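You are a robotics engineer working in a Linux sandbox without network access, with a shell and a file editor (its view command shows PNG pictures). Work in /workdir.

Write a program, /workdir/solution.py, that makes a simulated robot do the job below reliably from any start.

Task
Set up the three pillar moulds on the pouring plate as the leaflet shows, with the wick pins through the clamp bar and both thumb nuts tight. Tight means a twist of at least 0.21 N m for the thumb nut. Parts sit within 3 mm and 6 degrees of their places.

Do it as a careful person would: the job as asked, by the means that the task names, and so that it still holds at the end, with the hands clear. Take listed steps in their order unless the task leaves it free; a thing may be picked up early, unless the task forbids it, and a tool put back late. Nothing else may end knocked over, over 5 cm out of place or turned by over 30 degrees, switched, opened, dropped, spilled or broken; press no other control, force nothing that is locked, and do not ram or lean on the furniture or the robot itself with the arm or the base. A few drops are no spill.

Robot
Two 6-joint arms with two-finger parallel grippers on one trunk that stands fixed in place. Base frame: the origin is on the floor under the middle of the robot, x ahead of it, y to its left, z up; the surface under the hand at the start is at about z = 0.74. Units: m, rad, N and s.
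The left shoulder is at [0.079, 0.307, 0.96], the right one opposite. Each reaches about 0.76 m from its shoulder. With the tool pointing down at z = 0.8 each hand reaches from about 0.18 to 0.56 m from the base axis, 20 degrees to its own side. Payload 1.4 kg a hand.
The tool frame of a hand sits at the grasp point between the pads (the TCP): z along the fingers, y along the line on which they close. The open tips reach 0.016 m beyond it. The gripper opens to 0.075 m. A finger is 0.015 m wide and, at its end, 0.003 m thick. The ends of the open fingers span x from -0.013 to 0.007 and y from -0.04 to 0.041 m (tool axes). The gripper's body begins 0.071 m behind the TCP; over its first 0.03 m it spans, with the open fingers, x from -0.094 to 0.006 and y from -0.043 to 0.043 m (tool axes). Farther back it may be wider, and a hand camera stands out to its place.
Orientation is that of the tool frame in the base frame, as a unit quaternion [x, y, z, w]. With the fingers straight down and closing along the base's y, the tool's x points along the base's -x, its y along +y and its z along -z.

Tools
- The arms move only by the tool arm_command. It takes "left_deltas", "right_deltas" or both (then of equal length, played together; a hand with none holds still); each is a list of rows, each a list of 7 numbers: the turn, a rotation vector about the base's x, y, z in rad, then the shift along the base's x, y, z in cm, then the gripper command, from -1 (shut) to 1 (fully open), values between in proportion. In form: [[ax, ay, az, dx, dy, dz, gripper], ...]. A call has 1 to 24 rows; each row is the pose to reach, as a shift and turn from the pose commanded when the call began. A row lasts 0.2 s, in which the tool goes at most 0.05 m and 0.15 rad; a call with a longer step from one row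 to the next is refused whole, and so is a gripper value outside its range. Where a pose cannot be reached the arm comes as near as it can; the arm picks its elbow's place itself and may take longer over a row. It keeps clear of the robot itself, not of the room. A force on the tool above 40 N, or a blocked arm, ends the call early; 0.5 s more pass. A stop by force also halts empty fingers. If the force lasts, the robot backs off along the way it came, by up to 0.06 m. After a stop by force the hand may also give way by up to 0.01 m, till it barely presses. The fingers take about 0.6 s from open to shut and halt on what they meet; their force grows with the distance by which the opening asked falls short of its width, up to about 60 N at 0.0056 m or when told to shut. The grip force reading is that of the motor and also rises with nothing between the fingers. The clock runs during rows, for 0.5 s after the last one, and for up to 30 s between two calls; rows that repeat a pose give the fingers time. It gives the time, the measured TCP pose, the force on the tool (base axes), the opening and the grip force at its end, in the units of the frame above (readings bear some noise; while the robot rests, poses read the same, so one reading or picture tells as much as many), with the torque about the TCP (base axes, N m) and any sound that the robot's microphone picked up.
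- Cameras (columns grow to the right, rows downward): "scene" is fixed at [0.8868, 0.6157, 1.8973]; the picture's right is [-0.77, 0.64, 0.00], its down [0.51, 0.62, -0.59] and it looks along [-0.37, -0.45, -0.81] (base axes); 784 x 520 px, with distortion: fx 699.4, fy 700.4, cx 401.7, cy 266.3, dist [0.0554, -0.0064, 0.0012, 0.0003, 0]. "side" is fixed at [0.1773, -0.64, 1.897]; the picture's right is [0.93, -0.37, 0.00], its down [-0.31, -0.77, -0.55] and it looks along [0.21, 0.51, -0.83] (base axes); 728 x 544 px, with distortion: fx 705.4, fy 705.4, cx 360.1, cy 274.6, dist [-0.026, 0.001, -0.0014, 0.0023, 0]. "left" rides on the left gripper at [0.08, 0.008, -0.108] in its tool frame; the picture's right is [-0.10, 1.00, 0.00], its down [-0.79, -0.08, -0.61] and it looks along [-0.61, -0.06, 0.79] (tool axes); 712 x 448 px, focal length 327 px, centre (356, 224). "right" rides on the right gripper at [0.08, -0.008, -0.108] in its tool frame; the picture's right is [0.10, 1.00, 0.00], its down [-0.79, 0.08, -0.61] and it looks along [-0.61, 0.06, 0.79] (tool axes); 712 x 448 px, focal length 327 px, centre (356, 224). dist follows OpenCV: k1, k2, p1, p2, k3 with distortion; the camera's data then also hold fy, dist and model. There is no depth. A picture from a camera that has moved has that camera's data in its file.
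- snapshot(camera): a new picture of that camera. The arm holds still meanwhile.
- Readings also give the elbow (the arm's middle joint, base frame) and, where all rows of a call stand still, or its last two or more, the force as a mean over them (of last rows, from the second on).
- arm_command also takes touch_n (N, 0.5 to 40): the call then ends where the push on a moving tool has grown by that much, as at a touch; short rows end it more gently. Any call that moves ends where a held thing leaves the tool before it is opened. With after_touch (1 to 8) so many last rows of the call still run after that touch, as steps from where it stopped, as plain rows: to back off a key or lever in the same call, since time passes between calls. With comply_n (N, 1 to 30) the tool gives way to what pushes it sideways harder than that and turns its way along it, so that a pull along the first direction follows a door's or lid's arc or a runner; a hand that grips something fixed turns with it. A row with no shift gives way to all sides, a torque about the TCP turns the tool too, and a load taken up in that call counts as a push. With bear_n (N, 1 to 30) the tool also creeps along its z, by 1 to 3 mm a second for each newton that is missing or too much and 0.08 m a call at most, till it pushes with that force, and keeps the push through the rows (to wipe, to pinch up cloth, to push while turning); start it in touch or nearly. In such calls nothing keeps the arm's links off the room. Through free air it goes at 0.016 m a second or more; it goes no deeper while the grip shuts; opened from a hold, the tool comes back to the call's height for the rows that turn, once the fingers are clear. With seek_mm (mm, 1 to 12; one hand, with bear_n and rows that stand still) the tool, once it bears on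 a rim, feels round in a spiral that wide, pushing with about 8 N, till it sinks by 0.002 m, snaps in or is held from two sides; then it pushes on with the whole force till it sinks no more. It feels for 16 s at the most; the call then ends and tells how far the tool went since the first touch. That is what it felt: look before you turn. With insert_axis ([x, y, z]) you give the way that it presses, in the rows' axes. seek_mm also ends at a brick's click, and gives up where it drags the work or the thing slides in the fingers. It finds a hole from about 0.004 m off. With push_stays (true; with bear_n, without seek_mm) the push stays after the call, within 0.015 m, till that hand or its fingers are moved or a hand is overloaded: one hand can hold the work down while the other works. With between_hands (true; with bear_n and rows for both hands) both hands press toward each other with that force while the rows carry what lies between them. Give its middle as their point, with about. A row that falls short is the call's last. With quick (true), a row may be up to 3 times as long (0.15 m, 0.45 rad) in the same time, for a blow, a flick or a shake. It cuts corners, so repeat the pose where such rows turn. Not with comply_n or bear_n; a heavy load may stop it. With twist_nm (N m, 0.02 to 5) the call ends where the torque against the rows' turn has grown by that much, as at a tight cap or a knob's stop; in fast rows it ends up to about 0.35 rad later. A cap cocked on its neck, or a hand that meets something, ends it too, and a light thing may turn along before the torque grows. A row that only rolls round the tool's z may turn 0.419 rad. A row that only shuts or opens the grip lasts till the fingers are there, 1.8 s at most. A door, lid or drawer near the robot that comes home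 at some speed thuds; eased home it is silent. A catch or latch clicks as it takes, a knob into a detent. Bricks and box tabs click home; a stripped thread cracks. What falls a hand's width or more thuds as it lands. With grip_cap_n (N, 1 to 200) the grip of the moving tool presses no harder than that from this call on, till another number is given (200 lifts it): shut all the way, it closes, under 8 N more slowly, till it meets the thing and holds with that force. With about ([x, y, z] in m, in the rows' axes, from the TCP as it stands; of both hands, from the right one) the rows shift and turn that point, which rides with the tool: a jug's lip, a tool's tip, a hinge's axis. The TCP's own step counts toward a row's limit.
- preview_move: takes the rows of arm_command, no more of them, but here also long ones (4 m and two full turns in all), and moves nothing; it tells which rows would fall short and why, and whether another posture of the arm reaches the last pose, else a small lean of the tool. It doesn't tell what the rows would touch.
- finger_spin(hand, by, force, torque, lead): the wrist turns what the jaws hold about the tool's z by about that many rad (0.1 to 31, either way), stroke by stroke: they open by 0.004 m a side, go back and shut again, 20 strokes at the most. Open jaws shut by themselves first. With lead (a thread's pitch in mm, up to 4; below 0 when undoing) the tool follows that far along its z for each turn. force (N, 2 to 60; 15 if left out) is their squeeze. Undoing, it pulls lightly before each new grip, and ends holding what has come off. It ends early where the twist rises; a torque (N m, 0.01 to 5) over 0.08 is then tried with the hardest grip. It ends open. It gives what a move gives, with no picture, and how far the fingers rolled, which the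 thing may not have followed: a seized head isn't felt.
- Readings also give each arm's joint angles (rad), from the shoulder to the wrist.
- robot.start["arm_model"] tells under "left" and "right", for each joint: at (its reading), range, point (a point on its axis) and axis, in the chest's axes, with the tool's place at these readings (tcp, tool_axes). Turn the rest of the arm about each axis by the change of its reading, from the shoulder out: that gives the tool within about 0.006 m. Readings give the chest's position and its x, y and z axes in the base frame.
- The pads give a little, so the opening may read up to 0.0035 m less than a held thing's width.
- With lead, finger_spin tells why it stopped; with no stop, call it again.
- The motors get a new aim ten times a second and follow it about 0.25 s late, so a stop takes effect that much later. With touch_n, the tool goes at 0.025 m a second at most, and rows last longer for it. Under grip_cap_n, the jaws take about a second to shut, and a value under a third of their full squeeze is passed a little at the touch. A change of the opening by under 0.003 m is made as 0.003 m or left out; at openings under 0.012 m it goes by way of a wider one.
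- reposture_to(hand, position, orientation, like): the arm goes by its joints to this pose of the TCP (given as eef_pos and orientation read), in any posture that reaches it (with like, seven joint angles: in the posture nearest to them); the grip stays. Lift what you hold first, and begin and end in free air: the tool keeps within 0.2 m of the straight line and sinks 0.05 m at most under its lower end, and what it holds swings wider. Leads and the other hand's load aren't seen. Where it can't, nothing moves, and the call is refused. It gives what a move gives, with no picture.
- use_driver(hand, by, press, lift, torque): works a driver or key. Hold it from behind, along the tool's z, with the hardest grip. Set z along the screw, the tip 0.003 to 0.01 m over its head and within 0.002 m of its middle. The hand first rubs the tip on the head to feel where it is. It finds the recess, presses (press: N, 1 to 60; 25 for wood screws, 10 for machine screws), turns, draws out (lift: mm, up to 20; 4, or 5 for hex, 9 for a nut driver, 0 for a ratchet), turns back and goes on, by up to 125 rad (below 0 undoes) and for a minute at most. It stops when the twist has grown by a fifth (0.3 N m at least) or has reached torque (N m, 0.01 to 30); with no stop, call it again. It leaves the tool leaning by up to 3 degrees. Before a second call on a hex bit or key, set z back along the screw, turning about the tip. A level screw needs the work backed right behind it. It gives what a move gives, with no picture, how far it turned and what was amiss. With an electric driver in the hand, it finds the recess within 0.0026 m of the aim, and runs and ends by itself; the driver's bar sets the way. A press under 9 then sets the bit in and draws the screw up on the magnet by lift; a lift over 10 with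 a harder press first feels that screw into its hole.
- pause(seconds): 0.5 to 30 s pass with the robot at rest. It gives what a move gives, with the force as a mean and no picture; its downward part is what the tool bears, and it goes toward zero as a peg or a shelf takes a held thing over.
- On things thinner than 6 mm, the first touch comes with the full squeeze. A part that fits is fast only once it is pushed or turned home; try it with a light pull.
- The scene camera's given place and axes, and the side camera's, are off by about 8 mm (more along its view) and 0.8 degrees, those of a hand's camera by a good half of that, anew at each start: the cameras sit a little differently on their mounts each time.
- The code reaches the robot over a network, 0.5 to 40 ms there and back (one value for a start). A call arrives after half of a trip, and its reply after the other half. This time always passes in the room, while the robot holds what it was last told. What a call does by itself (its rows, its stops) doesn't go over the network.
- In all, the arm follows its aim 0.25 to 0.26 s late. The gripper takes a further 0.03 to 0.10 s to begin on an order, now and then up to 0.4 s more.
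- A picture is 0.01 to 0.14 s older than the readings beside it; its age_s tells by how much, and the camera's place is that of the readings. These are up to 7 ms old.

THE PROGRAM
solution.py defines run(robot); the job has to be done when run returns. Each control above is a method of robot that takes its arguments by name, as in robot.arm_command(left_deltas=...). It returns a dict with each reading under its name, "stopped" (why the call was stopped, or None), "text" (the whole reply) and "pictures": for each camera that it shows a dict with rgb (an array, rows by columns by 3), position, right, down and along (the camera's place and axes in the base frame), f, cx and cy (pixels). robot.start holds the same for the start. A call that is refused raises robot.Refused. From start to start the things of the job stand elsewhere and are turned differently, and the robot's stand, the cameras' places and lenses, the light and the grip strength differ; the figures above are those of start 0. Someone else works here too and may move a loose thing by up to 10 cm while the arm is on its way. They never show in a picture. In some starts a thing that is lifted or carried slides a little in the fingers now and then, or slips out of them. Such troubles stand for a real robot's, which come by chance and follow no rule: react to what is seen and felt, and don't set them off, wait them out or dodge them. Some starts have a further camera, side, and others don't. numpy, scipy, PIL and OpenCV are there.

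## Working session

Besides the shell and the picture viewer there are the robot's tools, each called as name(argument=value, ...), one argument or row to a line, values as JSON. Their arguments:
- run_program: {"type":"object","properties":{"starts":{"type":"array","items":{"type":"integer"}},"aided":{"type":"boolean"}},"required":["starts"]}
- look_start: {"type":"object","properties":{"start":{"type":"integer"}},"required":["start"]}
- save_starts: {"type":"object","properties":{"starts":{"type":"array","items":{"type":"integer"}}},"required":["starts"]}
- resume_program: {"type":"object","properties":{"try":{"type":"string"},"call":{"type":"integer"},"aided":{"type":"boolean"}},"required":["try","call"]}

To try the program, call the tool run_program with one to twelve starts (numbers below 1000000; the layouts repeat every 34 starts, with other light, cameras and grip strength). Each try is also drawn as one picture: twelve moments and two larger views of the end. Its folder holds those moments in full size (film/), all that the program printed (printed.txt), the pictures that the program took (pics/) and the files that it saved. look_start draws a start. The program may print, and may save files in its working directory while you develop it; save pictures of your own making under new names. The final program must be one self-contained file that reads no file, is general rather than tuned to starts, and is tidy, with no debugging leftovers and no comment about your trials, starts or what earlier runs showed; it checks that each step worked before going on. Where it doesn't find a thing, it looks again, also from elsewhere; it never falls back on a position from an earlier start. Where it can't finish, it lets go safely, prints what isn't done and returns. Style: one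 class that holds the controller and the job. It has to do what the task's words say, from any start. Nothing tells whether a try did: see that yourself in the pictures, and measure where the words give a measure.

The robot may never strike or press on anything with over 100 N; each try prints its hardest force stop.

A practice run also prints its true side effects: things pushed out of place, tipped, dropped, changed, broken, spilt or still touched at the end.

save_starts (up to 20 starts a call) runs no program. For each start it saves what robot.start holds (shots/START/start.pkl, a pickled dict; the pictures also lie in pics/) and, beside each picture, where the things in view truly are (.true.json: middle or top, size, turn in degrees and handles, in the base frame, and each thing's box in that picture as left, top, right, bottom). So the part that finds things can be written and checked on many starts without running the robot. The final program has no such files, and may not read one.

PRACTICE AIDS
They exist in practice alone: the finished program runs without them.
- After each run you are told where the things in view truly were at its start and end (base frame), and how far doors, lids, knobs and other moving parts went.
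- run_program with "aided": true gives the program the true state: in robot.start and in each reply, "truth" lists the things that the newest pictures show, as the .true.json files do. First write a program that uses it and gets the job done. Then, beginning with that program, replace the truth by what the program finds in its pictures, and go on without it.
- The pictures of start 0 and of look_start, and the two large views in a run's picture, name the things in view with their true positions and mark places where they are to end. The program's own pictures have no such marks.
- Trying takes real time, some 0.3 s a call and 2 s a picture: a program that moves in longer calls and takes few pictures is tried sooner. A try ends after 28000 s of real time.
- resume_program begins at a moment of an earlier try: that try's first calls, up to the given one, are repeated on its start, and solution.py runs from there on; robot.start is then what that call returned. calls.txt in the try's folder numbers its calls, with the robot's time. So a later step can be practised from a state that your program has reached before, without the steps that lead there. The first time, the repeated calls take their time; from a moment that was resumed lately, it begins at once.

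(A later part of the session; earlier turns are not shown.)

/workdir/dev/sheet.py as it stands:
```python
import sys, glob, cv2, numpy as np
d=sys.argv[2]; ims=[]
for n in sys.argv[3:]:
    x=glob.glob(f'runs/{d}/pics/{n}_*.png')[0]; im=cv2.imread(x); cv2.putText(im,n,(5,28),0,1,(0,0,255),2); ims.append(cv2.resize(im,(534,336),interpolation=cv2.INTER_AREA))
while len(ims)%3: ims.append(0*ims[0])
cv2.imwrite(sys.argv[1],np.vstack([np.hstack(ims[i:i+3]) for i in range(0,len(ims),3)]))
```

View /workdir/v/s.png

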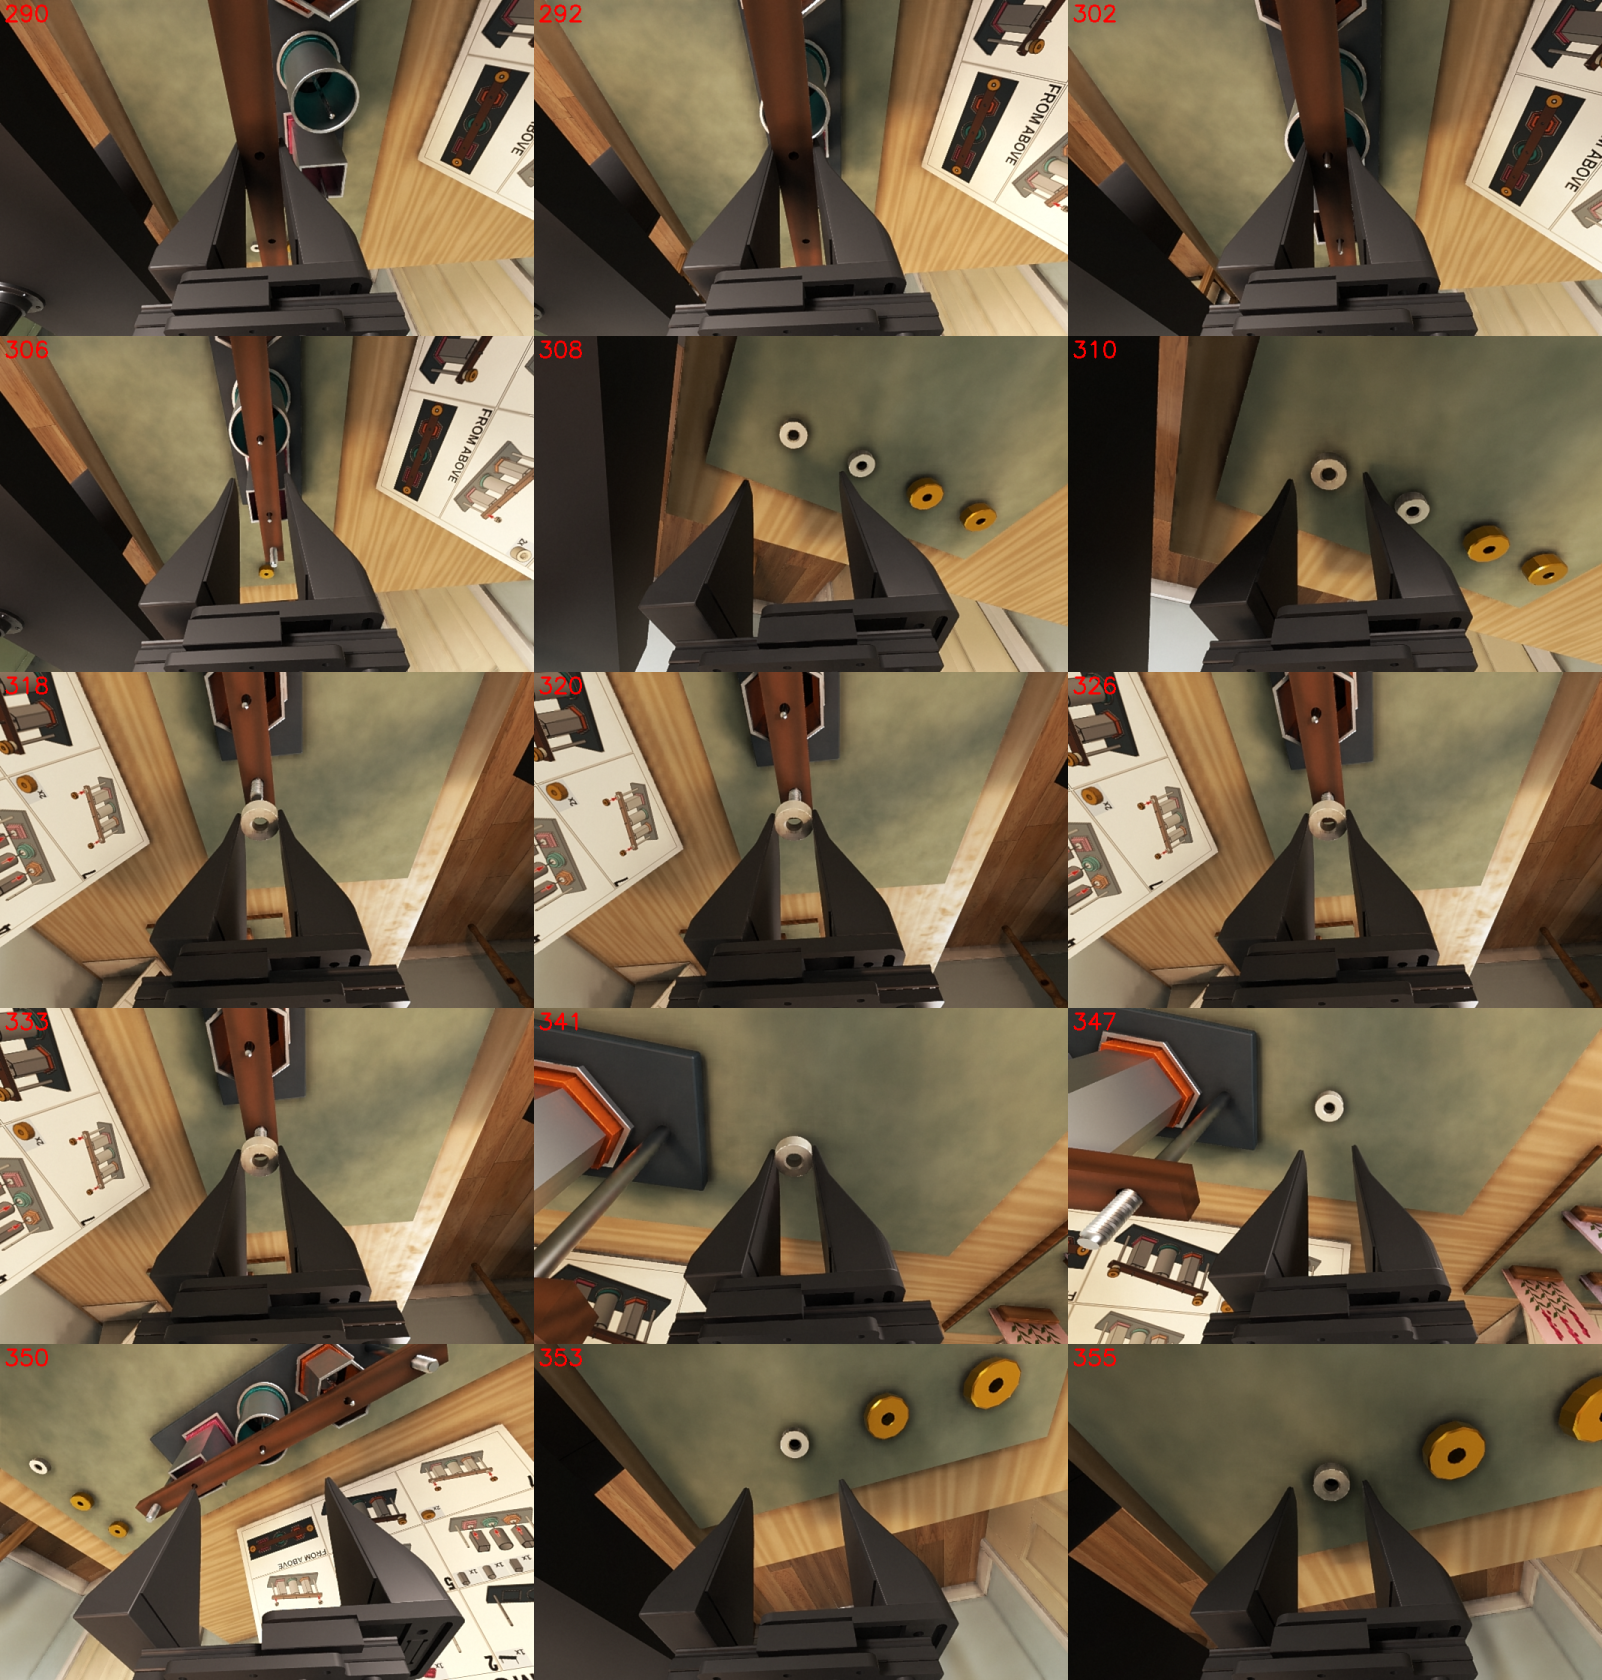

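```bash
cd /workdir; ls runs/074_start176/pics | grep png | tr '\n' ' ' | cut -c1-2600; echo; awk '{print $1,$2,$4}' runs/074_start176/calls.txt | sed -n '255,330p' | tr '\n' ';'
```

```text
000_left.png 000_right.png 000_scene.png 000_side.png 004_left.png 007_left.png 009_left.png 012_left.png 015_left.png 018_left.png 021_left.png 024_left.png 031_right.png 034_right.png 037_right.png 039_right.png 042_right.png 048_left.png 050_left.png 057_left.png 064_left.png 067_left.png 069_left.png 084_left.png 087_left.png 089_left.png 096_left.png 098_left.png 105_left.png 110_left.png 113_left.png 116_left.png 123_left.png 125_left.png 129_left.png 134_left.png 136_left.png 138_left.png 145_left.png 147_left.png 158_left.png 163_left.png 166_left.png 168_left.png 176_left.png 178_left.png 185_left.png 189_left.png 193_left.png 195_left.png 203_left.png 206_left.png 212_left.png 216_left.png 218_left.png 221_left.png 227_left.png 229_left.png 238_left.png 242_left.png 244_left.png 246_left.png 253_left.png 257_left.png 259_left.png 265_left.png 269_left.png 271_left.png 273_left.png 283_left.png 287_left.png 289_left.png 298_left.png 302_left.png 305_left.png 307_left.png 315_left.png 319_left.png 321_left.png 328_left.png 332_left.png 334_left.png 336_left.png 349_left.png 351_left.png 353_left.png 355_left.png 357_left.png 360_left.png 362_left.png 364_left.png 366_left.png 368_left.png 371_left.png 377_right.png 379_right.png 382_right.png 385_left.png 387_left.png 389_left.png 393_left.png 395_left.png 398_left.png 402_left.png 407_right.png 409_right.png 412_right.png 416_left.png 418_left.png 422_left.png 424_left.png 426_left.png 428_left.png 430_left.png 432_left.png 434_left.png 436_left.png 438_left.png 441_left.png 443_left.png 445_left.png 447_left.png 449_left.png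 451_left.png 454_left.png 458_right.png 460_right.png 462_right.png 464_right.png 466_right.png 469_right.png 472_left.png 475_left.png 477_left.png 480_left.png 483_left.png 486_left.png 488_left.png 494_right.png 496_right.png 501_left.png 505_left.png 507_left.png 509_left.png 511_left.png 513_left.png 515_left.png 517_left.png 519_left.png 522_left.png 524_left.png 526_left.png 528_left.png 530_left.png 532_left.png 534_left.png 536_left.png 538_left.png 541_left.png 543_left.png 545_left.png 549_right.png 551_right.png 553_right.png 555_right.png 560_left.png 563_left.png 566_left.png 569_left.png 571_left.png 577_right.png 580_right.png 582_right.png 584_right.png 587_left.png 590_left.png 593_left.png 597_left.png 599_left.png 601_left.png 603_left.png 605_left.png 607_left.png 609_left.png 611_left.png 613_left.png 615_left.png 618_left.png 620_left.png 624_right.png 626_right.png 630_left.png 634_right.png 636_right.png 638_right.png 642_left.png 644_left.png 646_l

255 448.6 arm_command;256 449.3 arm_command;257 450.1 arm_command;258 451.6 arm_command;259 456.4 arm_command;260 456.4 snapshot;261 458.2 arm_command;262 459.4 arm_command;263 461.4 arm_command;264 461.4 snapshot;265 465.9 arm_command;266 465.9 snapshot;267 467.9 arm_command;268 467.9 snapshot;269 469.1 arm_command;270 469.9 arm_command;271 470.6 arm_command;272 472.2 arm_command;273 473.6 arm_command;274 478.0 arm_command;275 481.2 arm_command;276 481.2 snapshot;277 482.4 arm_command;278 483.9 arm_command;279 486.1 arm_command;280 486.1 snapshot;281 487.6 arm_command;282 487.6 snapshot;283 488.9 arm_command;284 489.6 arm_command;285 490.4 arm_command;286 491.9 arm_command;287 496.7 arm_command;288 496.7 snapshot;289 498.3 arm_command;290 499.5 arm_command;291 501.4 arm_command;292 501.5 snapshot;293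 506.9 arm_command;294 506.9 snapshot;295 508.9 arm_command;296 508.9 snapshot;297 510.3 arm_command;298 511.1 arm_command;299 511.9 arm_command;300 512.6 arm_command;301 513.4 arm_command;302 514.1 arm_command;303 515.2 arm_command;304 516.6 arm_command;305 519.4 arm_command;306 520.2 reposture_to;307 524.4 arm_command;308 524.4 snapshot;309 533.1 arm_command;310 533.2 snapshot;311 535.6 arm_command;312 535.7 snapshot;313 538.6 arm_command;314 538.7 snapshot;315 545.8 arm_command;316 545.8 snapshot;317 553.4 arm_command;318 553.4 snapshot;319 561.7 arm_command;320 561.7 snapshot;321 572.4 arm_command;322 572.4 snapshot;323 575.5 arm_command;324 575.6 snapshot;325 579.3 arm_command;326 579.4 snapshot;327 586.6 arm_command;328 586.7 snapshot;329 594.7 arm_command;330 597.9 arm_command;
```

View /workdir/runs/074_start176/film.png

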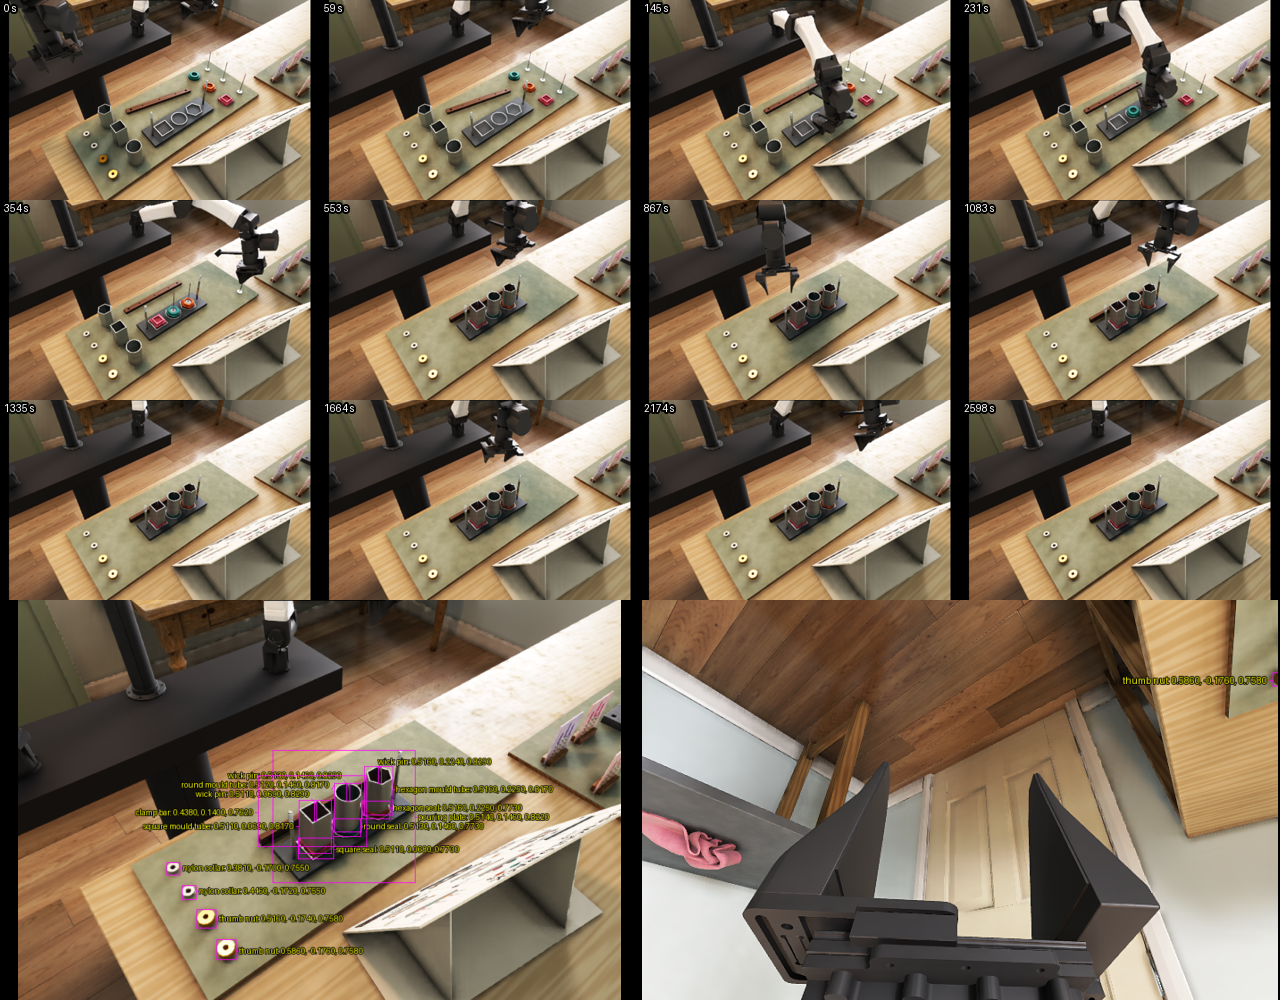

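```bash
cd /workdir; python3 dev/sheet.py v/s.png 074_start176 334 336 349 351 353 355 357 360 362; sed -n 110,345p src/a_head.py
```

```text
def moved(T, by):
    """The inverse of gap: T shifted and turned about its own origin."""
    return pose(T[:3, 3] + by[:3], Rotation.from_rotvec(by[3:]).as_matrix() @ T[:3, :3])


def skew(v):
    return np.array([[0, -v[2], v[1]], [v[2], 0, -v[0]], [-v[1], v[0], 0]])


def adjoint(T):
    R = T[:3, :3]
    return np.block([[R, skew(T[:3, 3]) @ R], [np.zeros((3, 3)), R]])


def spread(across, up, tilt, turn):
    """A pose covariance from standard deviations in mm and degrees."""
    return np.diag(np.square([across, across, up, tilt * DEG, tilt * DEG, turn * DEG]))


def pointing(tilt, yaw):
    """The tool's orientation with the fingers tilted from straight down toward the heading yaw."""
    return Rotation.from_euler('ZY', [yaw, np.pi - tilt]).as_matrix()


def grip(shape, tilt):
    """The tool's pose in the frame of a part that it holds, with the fingers closing along the part's y."""
    T = pose(turn=pointing(tilt, 0)) @ pose(-PAD)
    return shifted(T, [0, 0, shape.tips - put(T, gripper(0).cloud[:8])[:, 2].min()])


def resample(curve, steps, shares):
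    """The points of a curve at shares of its length, which is the sum of the steps between its points."""
    length = np.r_[0, np.cumsum(steps + 1e-6)]
    return np.transpose([np.interp(shares * length[-1], length, column) for column in curve.T])


def flip(shape):
    return twist([*2 * shape.middle, np.pi, 0, 0])


def alike(shape):
    """The moves that leave a part as it is."""
    count = shape.sides or 24
    turns = twist(np.outer(np.arange(count) * 2 * np.pi / count, np.eye(6)[5]))
    return np.vstack([turns, turns @ flip(shape)]) if shape.flips else turns


def lying(shape, yaw, lean, roll):
    """The pose of a part that leans toward the heading yaw, with its middle over the origin and its lowest point level with it."""
    T = pose(turn=Rotation.from_euler('ZYZ', [yaw, lean, roll]).as_matrix()) @ pose(-shape.middle)
    return shifted(T, [0, 0, -put(T, shape.cloud)[:, 2].min()])


def toppled(shape, W):
    """The pose in which a part comes to rest, upright or on its side, that is let go on the board at the pose W."""
    lean = np.arccos(min(W[2, 2], 1))
    fall = shape.leans[0] * (lean > 1) - lean
    W = moved(W, np.r_[0, 0, 0, np.cross([0, 0, 1], W[:3, 2]) * fall / max(np.sin(lean), 1e-3)])
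    return shifted(W, [0, 0, BOARD - put(W, shape.cloud)[:, 2].min()])


def heading(T):
    return np.arctan2(T[1, 0], T[0, 0])


def upright(T):
    """The pose of a part that stands on the board under T."""
    return pose([*T[:2, 3], BOARD], yaw=heading(T))


def flats(sides):
    angle = (np.arange(sides or 24) + (sides == 6) / 2) * 2 * np.pi / (sides or 24)
    return np.c_[np.cos(angle), np.sin(angle)]


def corners(sides, half, x):
    N, h = flats(sides), np.resize(half, sides)
    return np.array([np.linalg.solve(N[[i - 1, i]], h[[i - 1, i]]) for i in range(sides)]) + [x, 0]


def line(a, b, step):
    """Samples of an edge: rows of a point, the edge's direction and the length that the sample stands for."""
    a, b = np.array(a, float), np.array(b, float)
    length = np.linalg.norm(b - a)
    n = max(2, int(length / step))
    return np.c_[a + (np.arange(n)[:, None] + .5) / n * (b - a), np.tile([*(b - a) / length, length / n], (n, 1))]


def ring(sides, half, z, x=0, step=2.):
    if sides:
        C = np.c_[corners(sides, half, x), np.full(sides, z)]
        return np.vstack([line(C[i - 1], C[i], step) for i in range(sides)])
    n = max(12, int(2 * np.pi * half / step))
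    c, s = np.cos(np.arange(n) * 2 * np.pi / n), np.sin(np.arange(n) * 2 * np.pi / n)
    return np.c_[x + half * c, half * s, np.full(n, z), -s, c, 0 * c, np.full(n, 2 * np.pi * half / n)]


def prism(sides, half, z0, z1, x=0):
    """The faces of an upright prism: rows of the outward normal and the offset."""
    N = flats(sides)
    return np.vstack([np.c_[N, np.zeros(len(N)), np.resize(half, len(N)) + N[:, 0] * x], [0, 0, 1, z1], [0, 0, -1, -z0]])


def model(rings, walls, solids, soft=False, flips=False, holds=((0, 0, 0, 0),), leans=(0, 16, 32), stages=(), **facts):
    """A part's look and bulk. Its origin is the middle of its underside.

    rings: level edges (sides, half width, z, x), walls: (sides, half width, z0, z1, x),
    solids: a wall's numbers and the half width and floor of a hole in it, or None,
    flips: whether both its ends are alike, holds: where the fingers may take it (x, y, z, turn),
    leans: by how many degrees it may lean after a fall, first as it lies on its side,
    stages: at which leans it may be put down, where one move does not stand it up.
    """
    edges = [ring(*r, step=2. if np.max(r[1]) < 100 else 5.) for r in rings]
    edges += [line([*c, z0], [*c, z1], 2.) for sides, half, z0, z1, x in walls if sides for c in corners(sides, half, x)]
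    bodies = [(prism(*s[:5]), s[5] and prism(s[0], s[5][0], s[5][1], s[3] + 1, s[4])) for s in solids]
    cloud = np.vstack([ring(sides, half, z, x, 9.)[::6 if np.max(half) < 5 else 1, :3] for sides, half, z0, z1, x, _ in solids
                       for z in np.linspace(z0, z1, 2 + int((z1 - z0) / (5 if np.max(half) < 5 else 20)))])
    middle = (cloud.min(0) + cloud.max(0)) / 2
    return Record(edges=np.vstack(edges), rods=[w[1:] for w in walls if not w[0]], bodies=bodies, cloud=cloud,
                  feet=np.array([[x, 0, 0.] for x in np.array([-1, 1]) * (cloud[:, 0].max() if facts['sides'] else 0)]),
                  holds=[pose(hold[:3], yaw=hold[3]) for hold in holds], soft=soft, flips=flips, leans=np.array(leans) * DEG,
                  stages=np.array(stages) * DEG, middle=middle, radius=np.linalg.norm(cloud - middle, axis=1).max(), **facts)


def kit():
    """The models of the parts.

    sides: symmetry (0 is round), width: across the grip, tips: the fingertips' height in the grip,
    tone: points that show the part's colour.
    """
    parts = {}
    rings, walls = [(4, (149.6, 44.6), .5, 0), (4, (149.6, 44.6), 11.6, 0)], []
    solids = [(4, (149.8, 44.8), 0, 12, 0, None)]
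    for form, (n, a, x) in POCKETS.items():
        rim, boss = a + .45 + 3.15 * (np.cos(np.pi / n) if n else 1), a - 5.9
        rings += [(n, rim, 12, x), (n, rim, 16.9, x), (n, a + .45, 15.5, x), (n, a + .45, 12, x)]
        solids += [(n, rim, 12, 15.5, x, (a + .45, 0)), (n, rim, 15.5, 17, x, (a + 1.8, 0))]
        parts[form + ' seal'] = model(
            [(n, half, z, 0) for half, z in ((a, .8), (a, 11.7), (boss, 12), (boss, 18.4), (boss - 1.5, 20), (13.65, 20),
                                             (12.45, 18.8), (12.45, 12))],
            [(n, a, .8, 11.7, 0), (n, boss, 12, 18.4, 0)],
            [(n, a, .8, 11.7, 0, None), (n, boss, 11.7, 18.4, 0, (12.45, 12)), (n, boss - 1.5, 18.4, 20, 0, (13.65, 12))],
            sides=n, width=2 * boss, tips=12.9, soft=True, tone=ring(n, a - 3, 12)[:, :3])
        parts[form + ' tube'] = model(
            [(n, a - 3, 0, 0), (n, a - 3, 85, 0), (n, a - 5.5, 84.8, 0)], [(n, a - 3, 0, 85, 0)],
            [(n, a - 3, 0, 85, 0, (a - 5.5, -1))], sides=n, width=2 * a - 6, tips=54, flips=True, leans=(90, 76, 58, 40, 20, 0),
            stages=[90], tone=ring(n, a - 3, 60)[:, :3])
    for x in STUDS:
        rings += [(0, 3.9, 12, x), (0, 2.9, STUD_TOP, x)]
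        walls += [(0, 3.95, 12, 140, x)]
        solids += [(0, 4, 12, 140.5, x, None), (0, 2.9, 140.5, STUD_TOP, x, None)]
    parts['plate'] = model(rings, walls, solids, sides=1, width=60, tips=3, holds=[(0, 59, 0, np.pi / 2)],
                           tone=line([-145, 38, 12], [145, 38, 12], 9)[:, :3])
    parts['wick pin'] = model([(0, 11.8, .2, 0), (0, 12, 4.4, 0)], [(0, 1.5, 4.4, 107, 0)],
                              [(0, 12, 0, 4.4, 0, None), (0, 1.5, 4.4, 108, 0, None)],
                              sides=0, width=3, tips=42, holds=[(0, 0, z, 0) for z in (0, -14, 14, 30, 48)],
                              leans=(96, 110, 84, 66, 44, 20, 0), stages=[96], tone=ring(0, 7, 4.4)[:, :3])
    parts['clamp bar'] = model(
        [(4, (150, 11), 0, 0), (4, (150, 11), 12, 0)] + [(0, 4.55, 12, x) for x in STUDS]
        + [(0, 2.8, 12, x) for _, _, x in POCKETS.values()], [(4, (150, 11), 0, 12, 0)], [(4, (150, 11), 0, 12, 0, None)],
        sides=2, width=22, tips=2, holds=[(x, 0, 0, 0) for x in (0, -30, 30)], tone=line([-145, 7, 12], [145, 7, 12], 9)[:, :3])
    parts['collar'] = model([(0, 11, .2, 0), (0, 11, 9, 0), (0, 4.4, 8.1, 0)], [(0, 11, 0, 9, 0)],
                            [(0, 11, 0, 8.1, 0, (4.4, -1)), (0, 11, 8.1, 9, 0, (5.5, -1))],
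                            sides=0, width=22, tips=1.5, leans=(90, 0, 16, 32), stages=(35, 90), tone=ring(0, 8, 9)[:, :3])
    parts['thumb nut'] = model(
        [(0, half, z, 0) for half, z in ((14.7, 4), (14.7, 14), (13.7, 15.1), (4.3, 15), (9.3, 0), (9.3, 4), (4, 0))],
        [(0, 14.7, 4, 14, 0)], [(0, 9.3, 0, 4, 0, None), (0, 14.7, 4, 14, 0, None), (0, 13.7, 14, 15, 0, None)],
        sides=0, width=29, tips=3, leans=(90, 180, 0, 16, 32), stages=(30, 102), tone=ring(0, 10, 10)[:, :3])
    return parts


def squeezed(shape, ratio):
    """The model of a soft part that the fingers have narrowed along its y."""
    def narrow(faces):
        faces = faces / [1, ratio, 1, 1]
        return faces / np.linalg.norm(faces[:, :3], axis=1)[:, None]

    edges = shape.edges * [1, ratio, 1, 1, ratio, 1, 1]
    edges[:, 3:6] /= np.linalg.norm(edges[:, 3:6], axis=1)[:, None]
    bodies = [(narrow(body), None if hole is None else narrow(hole)) for body, hole in shape.bodies]
    return Record(**{**vars(shape), 'edges': edges, 'rods': [], 'bodies': bodies})


@cache
def gripper(opening):
    """The hand in its tool frame as convex bodies: the fingers, the body, the wrist and the camera."""
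    def slab(*rows):
        return [(x, y, z) for z, x0, x1, y0, y1 in rows for x in (x0, x1) for y in (y0, y1)]

    knee = (-19, -32, 10, 0, 8)
    finger = [slab((14.6, -2.2, 5.8, 0, 2.5), (11, -5, 8, 0, 3.3), knee),
              slab(knee, (-42, -60, 10, 0, 18), (-54, -95, 10, 0, 24), (-71, -95, 10, 0, 25))]
    pieces = [(np.array(p) + [0, opening / 2, 0]) * [1, side, 1] for side in (-1, 1) for p in finger]
    pieces += [slab((-62, -94, 7, -43, 43), (-110, -94, 7, -43, 43)), slab((-110, -80, -8, -36, 36), (-205, -80, -8, -36, 36)),
               slab((-105, 0, 70, -12, 12), (-128, 0, 70, -12, 12)),
               slab((-97, 90, 91, -22, 22), (-118, 66, 109, -22, 22), (-139, 84, 85, -22, 22))]
    faces = [np.unique(ConvexHull(p).equations.round(6), axis=0) * [1, 1, 1, -1] for p in pieces]
    edges = np.vstack([line(*(FINGER_OUTLINE[i:i + 2] + [0, opening / 2, 0]) * [1, side, 1], 2.)
                       for side in (-1, 1) for i in range(len(FINGER_OUTLINE) - 1)])
    return Record(faces=faces, bodies=[(f + [0, 0, 0, 1.2], None) for f in faces[:5]], cloud=np.vstack(pieces), edges=edges,
                  rods=[], middle=np.array([-40., 0, -45]), radius=120.)


def apart(bodies, clouds):
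    """The least distance from any of the convex bodies, for each cloud of points."""
    faces = np.vstack(bodies).astype(np.float32)
    starts = np.cumsum([0] + [len(body) for body in bodies[:-1]])
    return np.array([np.maximum.reduceat(faces[:, :3] @ cloud.T.astype(np.float32) - faces[:, 3:], starts).min(initial=99)
                     for cloud in clouds])


def carried(T, faces):
    """The faces of a body that has been moved to the pose T."""
    normals = faces[:, :3] @ T[:3, :3].T
    return np.c_[normals, faces[:, 3] + normals @ T[:3, 3]]


def crossing(faces, grow, points, eye):
    """The stretch of each line of sight, from its point (0) to the eye (1), that lies inside a convex body."""
    a = points @ faces[:, :3].T - faces[:, 3] - grow
    d = faces[:, :3] @ eye - faces[:, 3] - grow - a
    t = -a / np.where(np.abs(d) < 1e-9, 1e-9, d)
    return np.where(d <= -1e-9, t, 0).max(1), np.where(d > -1e-9, t, 1).min(1)


def hidden(shape, points, eye):
    result = np.zeros(len(points), bool)
    for body, hole in shape.bodies:
        enter, leave = crossing(body, -.3, points, eye)
        hit = leave > enter
        if hole is not None and hit.any():
            first, last = crossing(hole, .3, points[hit], eye)
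            hit[hit] = (first > enter[hit] + 1e-6) | (last < leave[hit] - 1e-6)
        result |= hit
    return result
```

View /workdir/v/s.png

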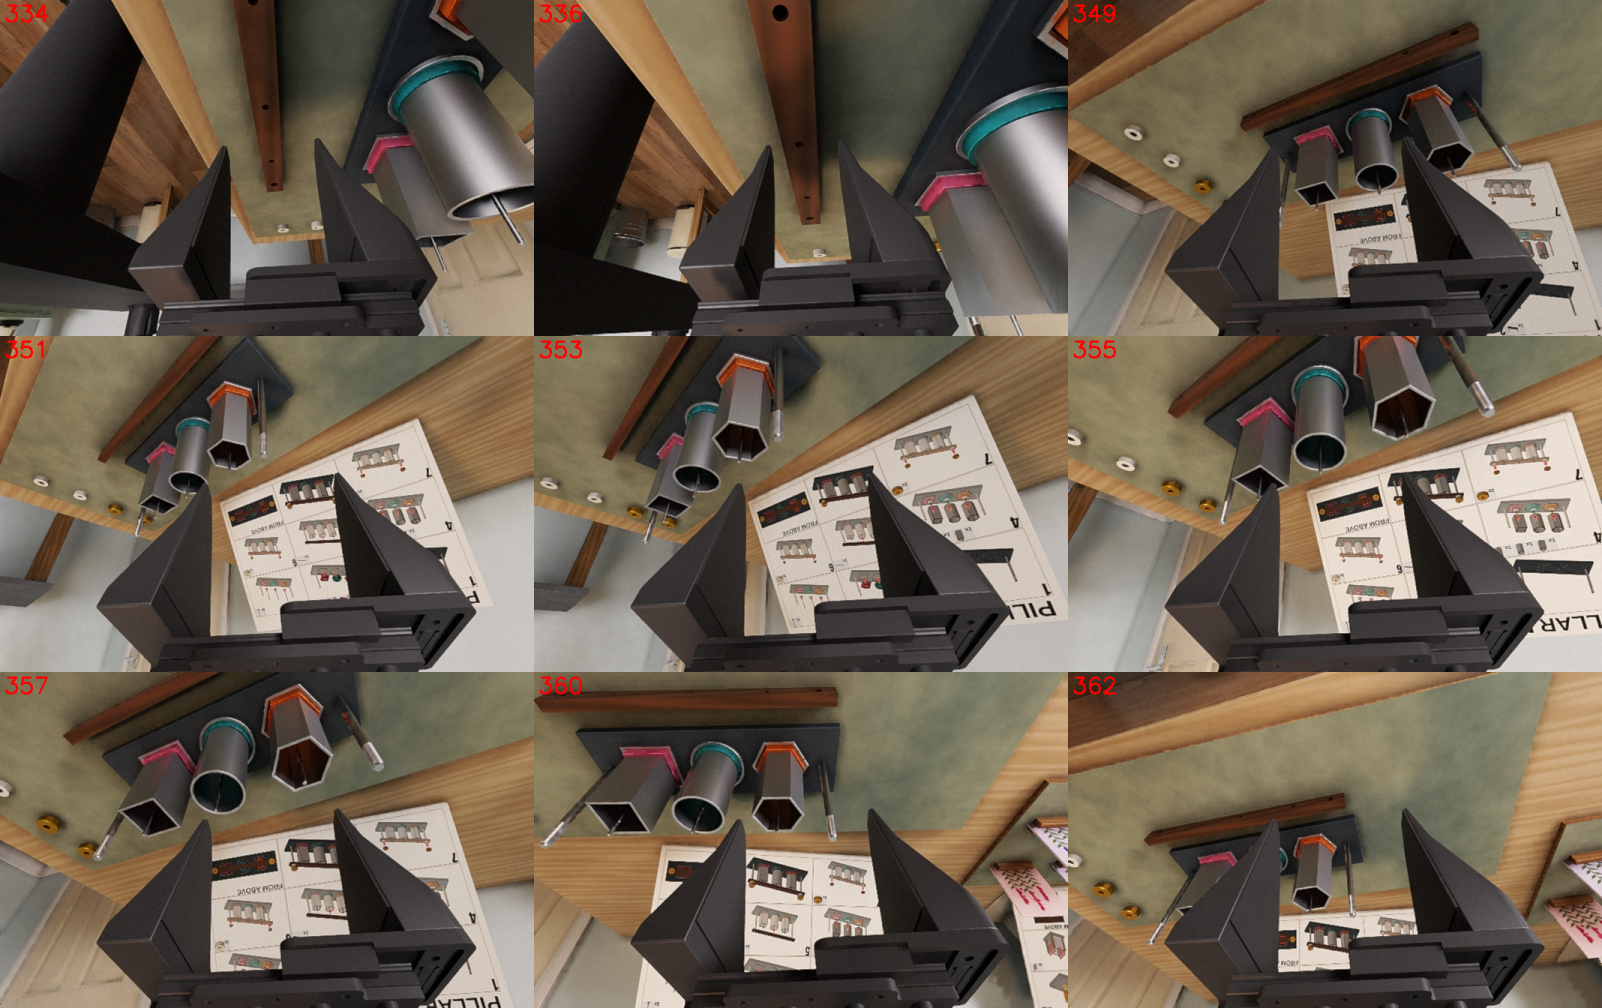

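```bash
cd /workdir; python3 dev/sheet.py v/s.png 074_start176 364 366 368 371 377 379 382 385 387 389 393 395 398 402 407; python3 - <<'E'
import cv2,numpy as np,glob
a=cv2.imread('/workdir/runs/074_start176/pics/349_left.png')[10:200,210:560]
b=cv2.imread('/workdir/runs/074_start176/pics/360_left.png')[0:95,60:410]
c=cv2.imread('/workdir/runs/074_start176/pics/336_left.png')[0:150,150:500]
im=np.vstack([a,b,c]); im=cv2.resize(im,None,fx=3,fy=3,interpolation=cv2.INTER_CUBIC); im=(255*(im/255.)**.6).astype('uint8'); cv2.imwrite('/workdir/v/z.png',im)
E
ls runs/074_start176/film
```

```text
00_0s.png
01_59s.png
02_145s.png
03_231s.png
04_354s.png
05_553s.png
06_867s.png
07_1083s.png
08_1335s.png
09_1664s.png
10_2174s.png
11_2598s.png
```

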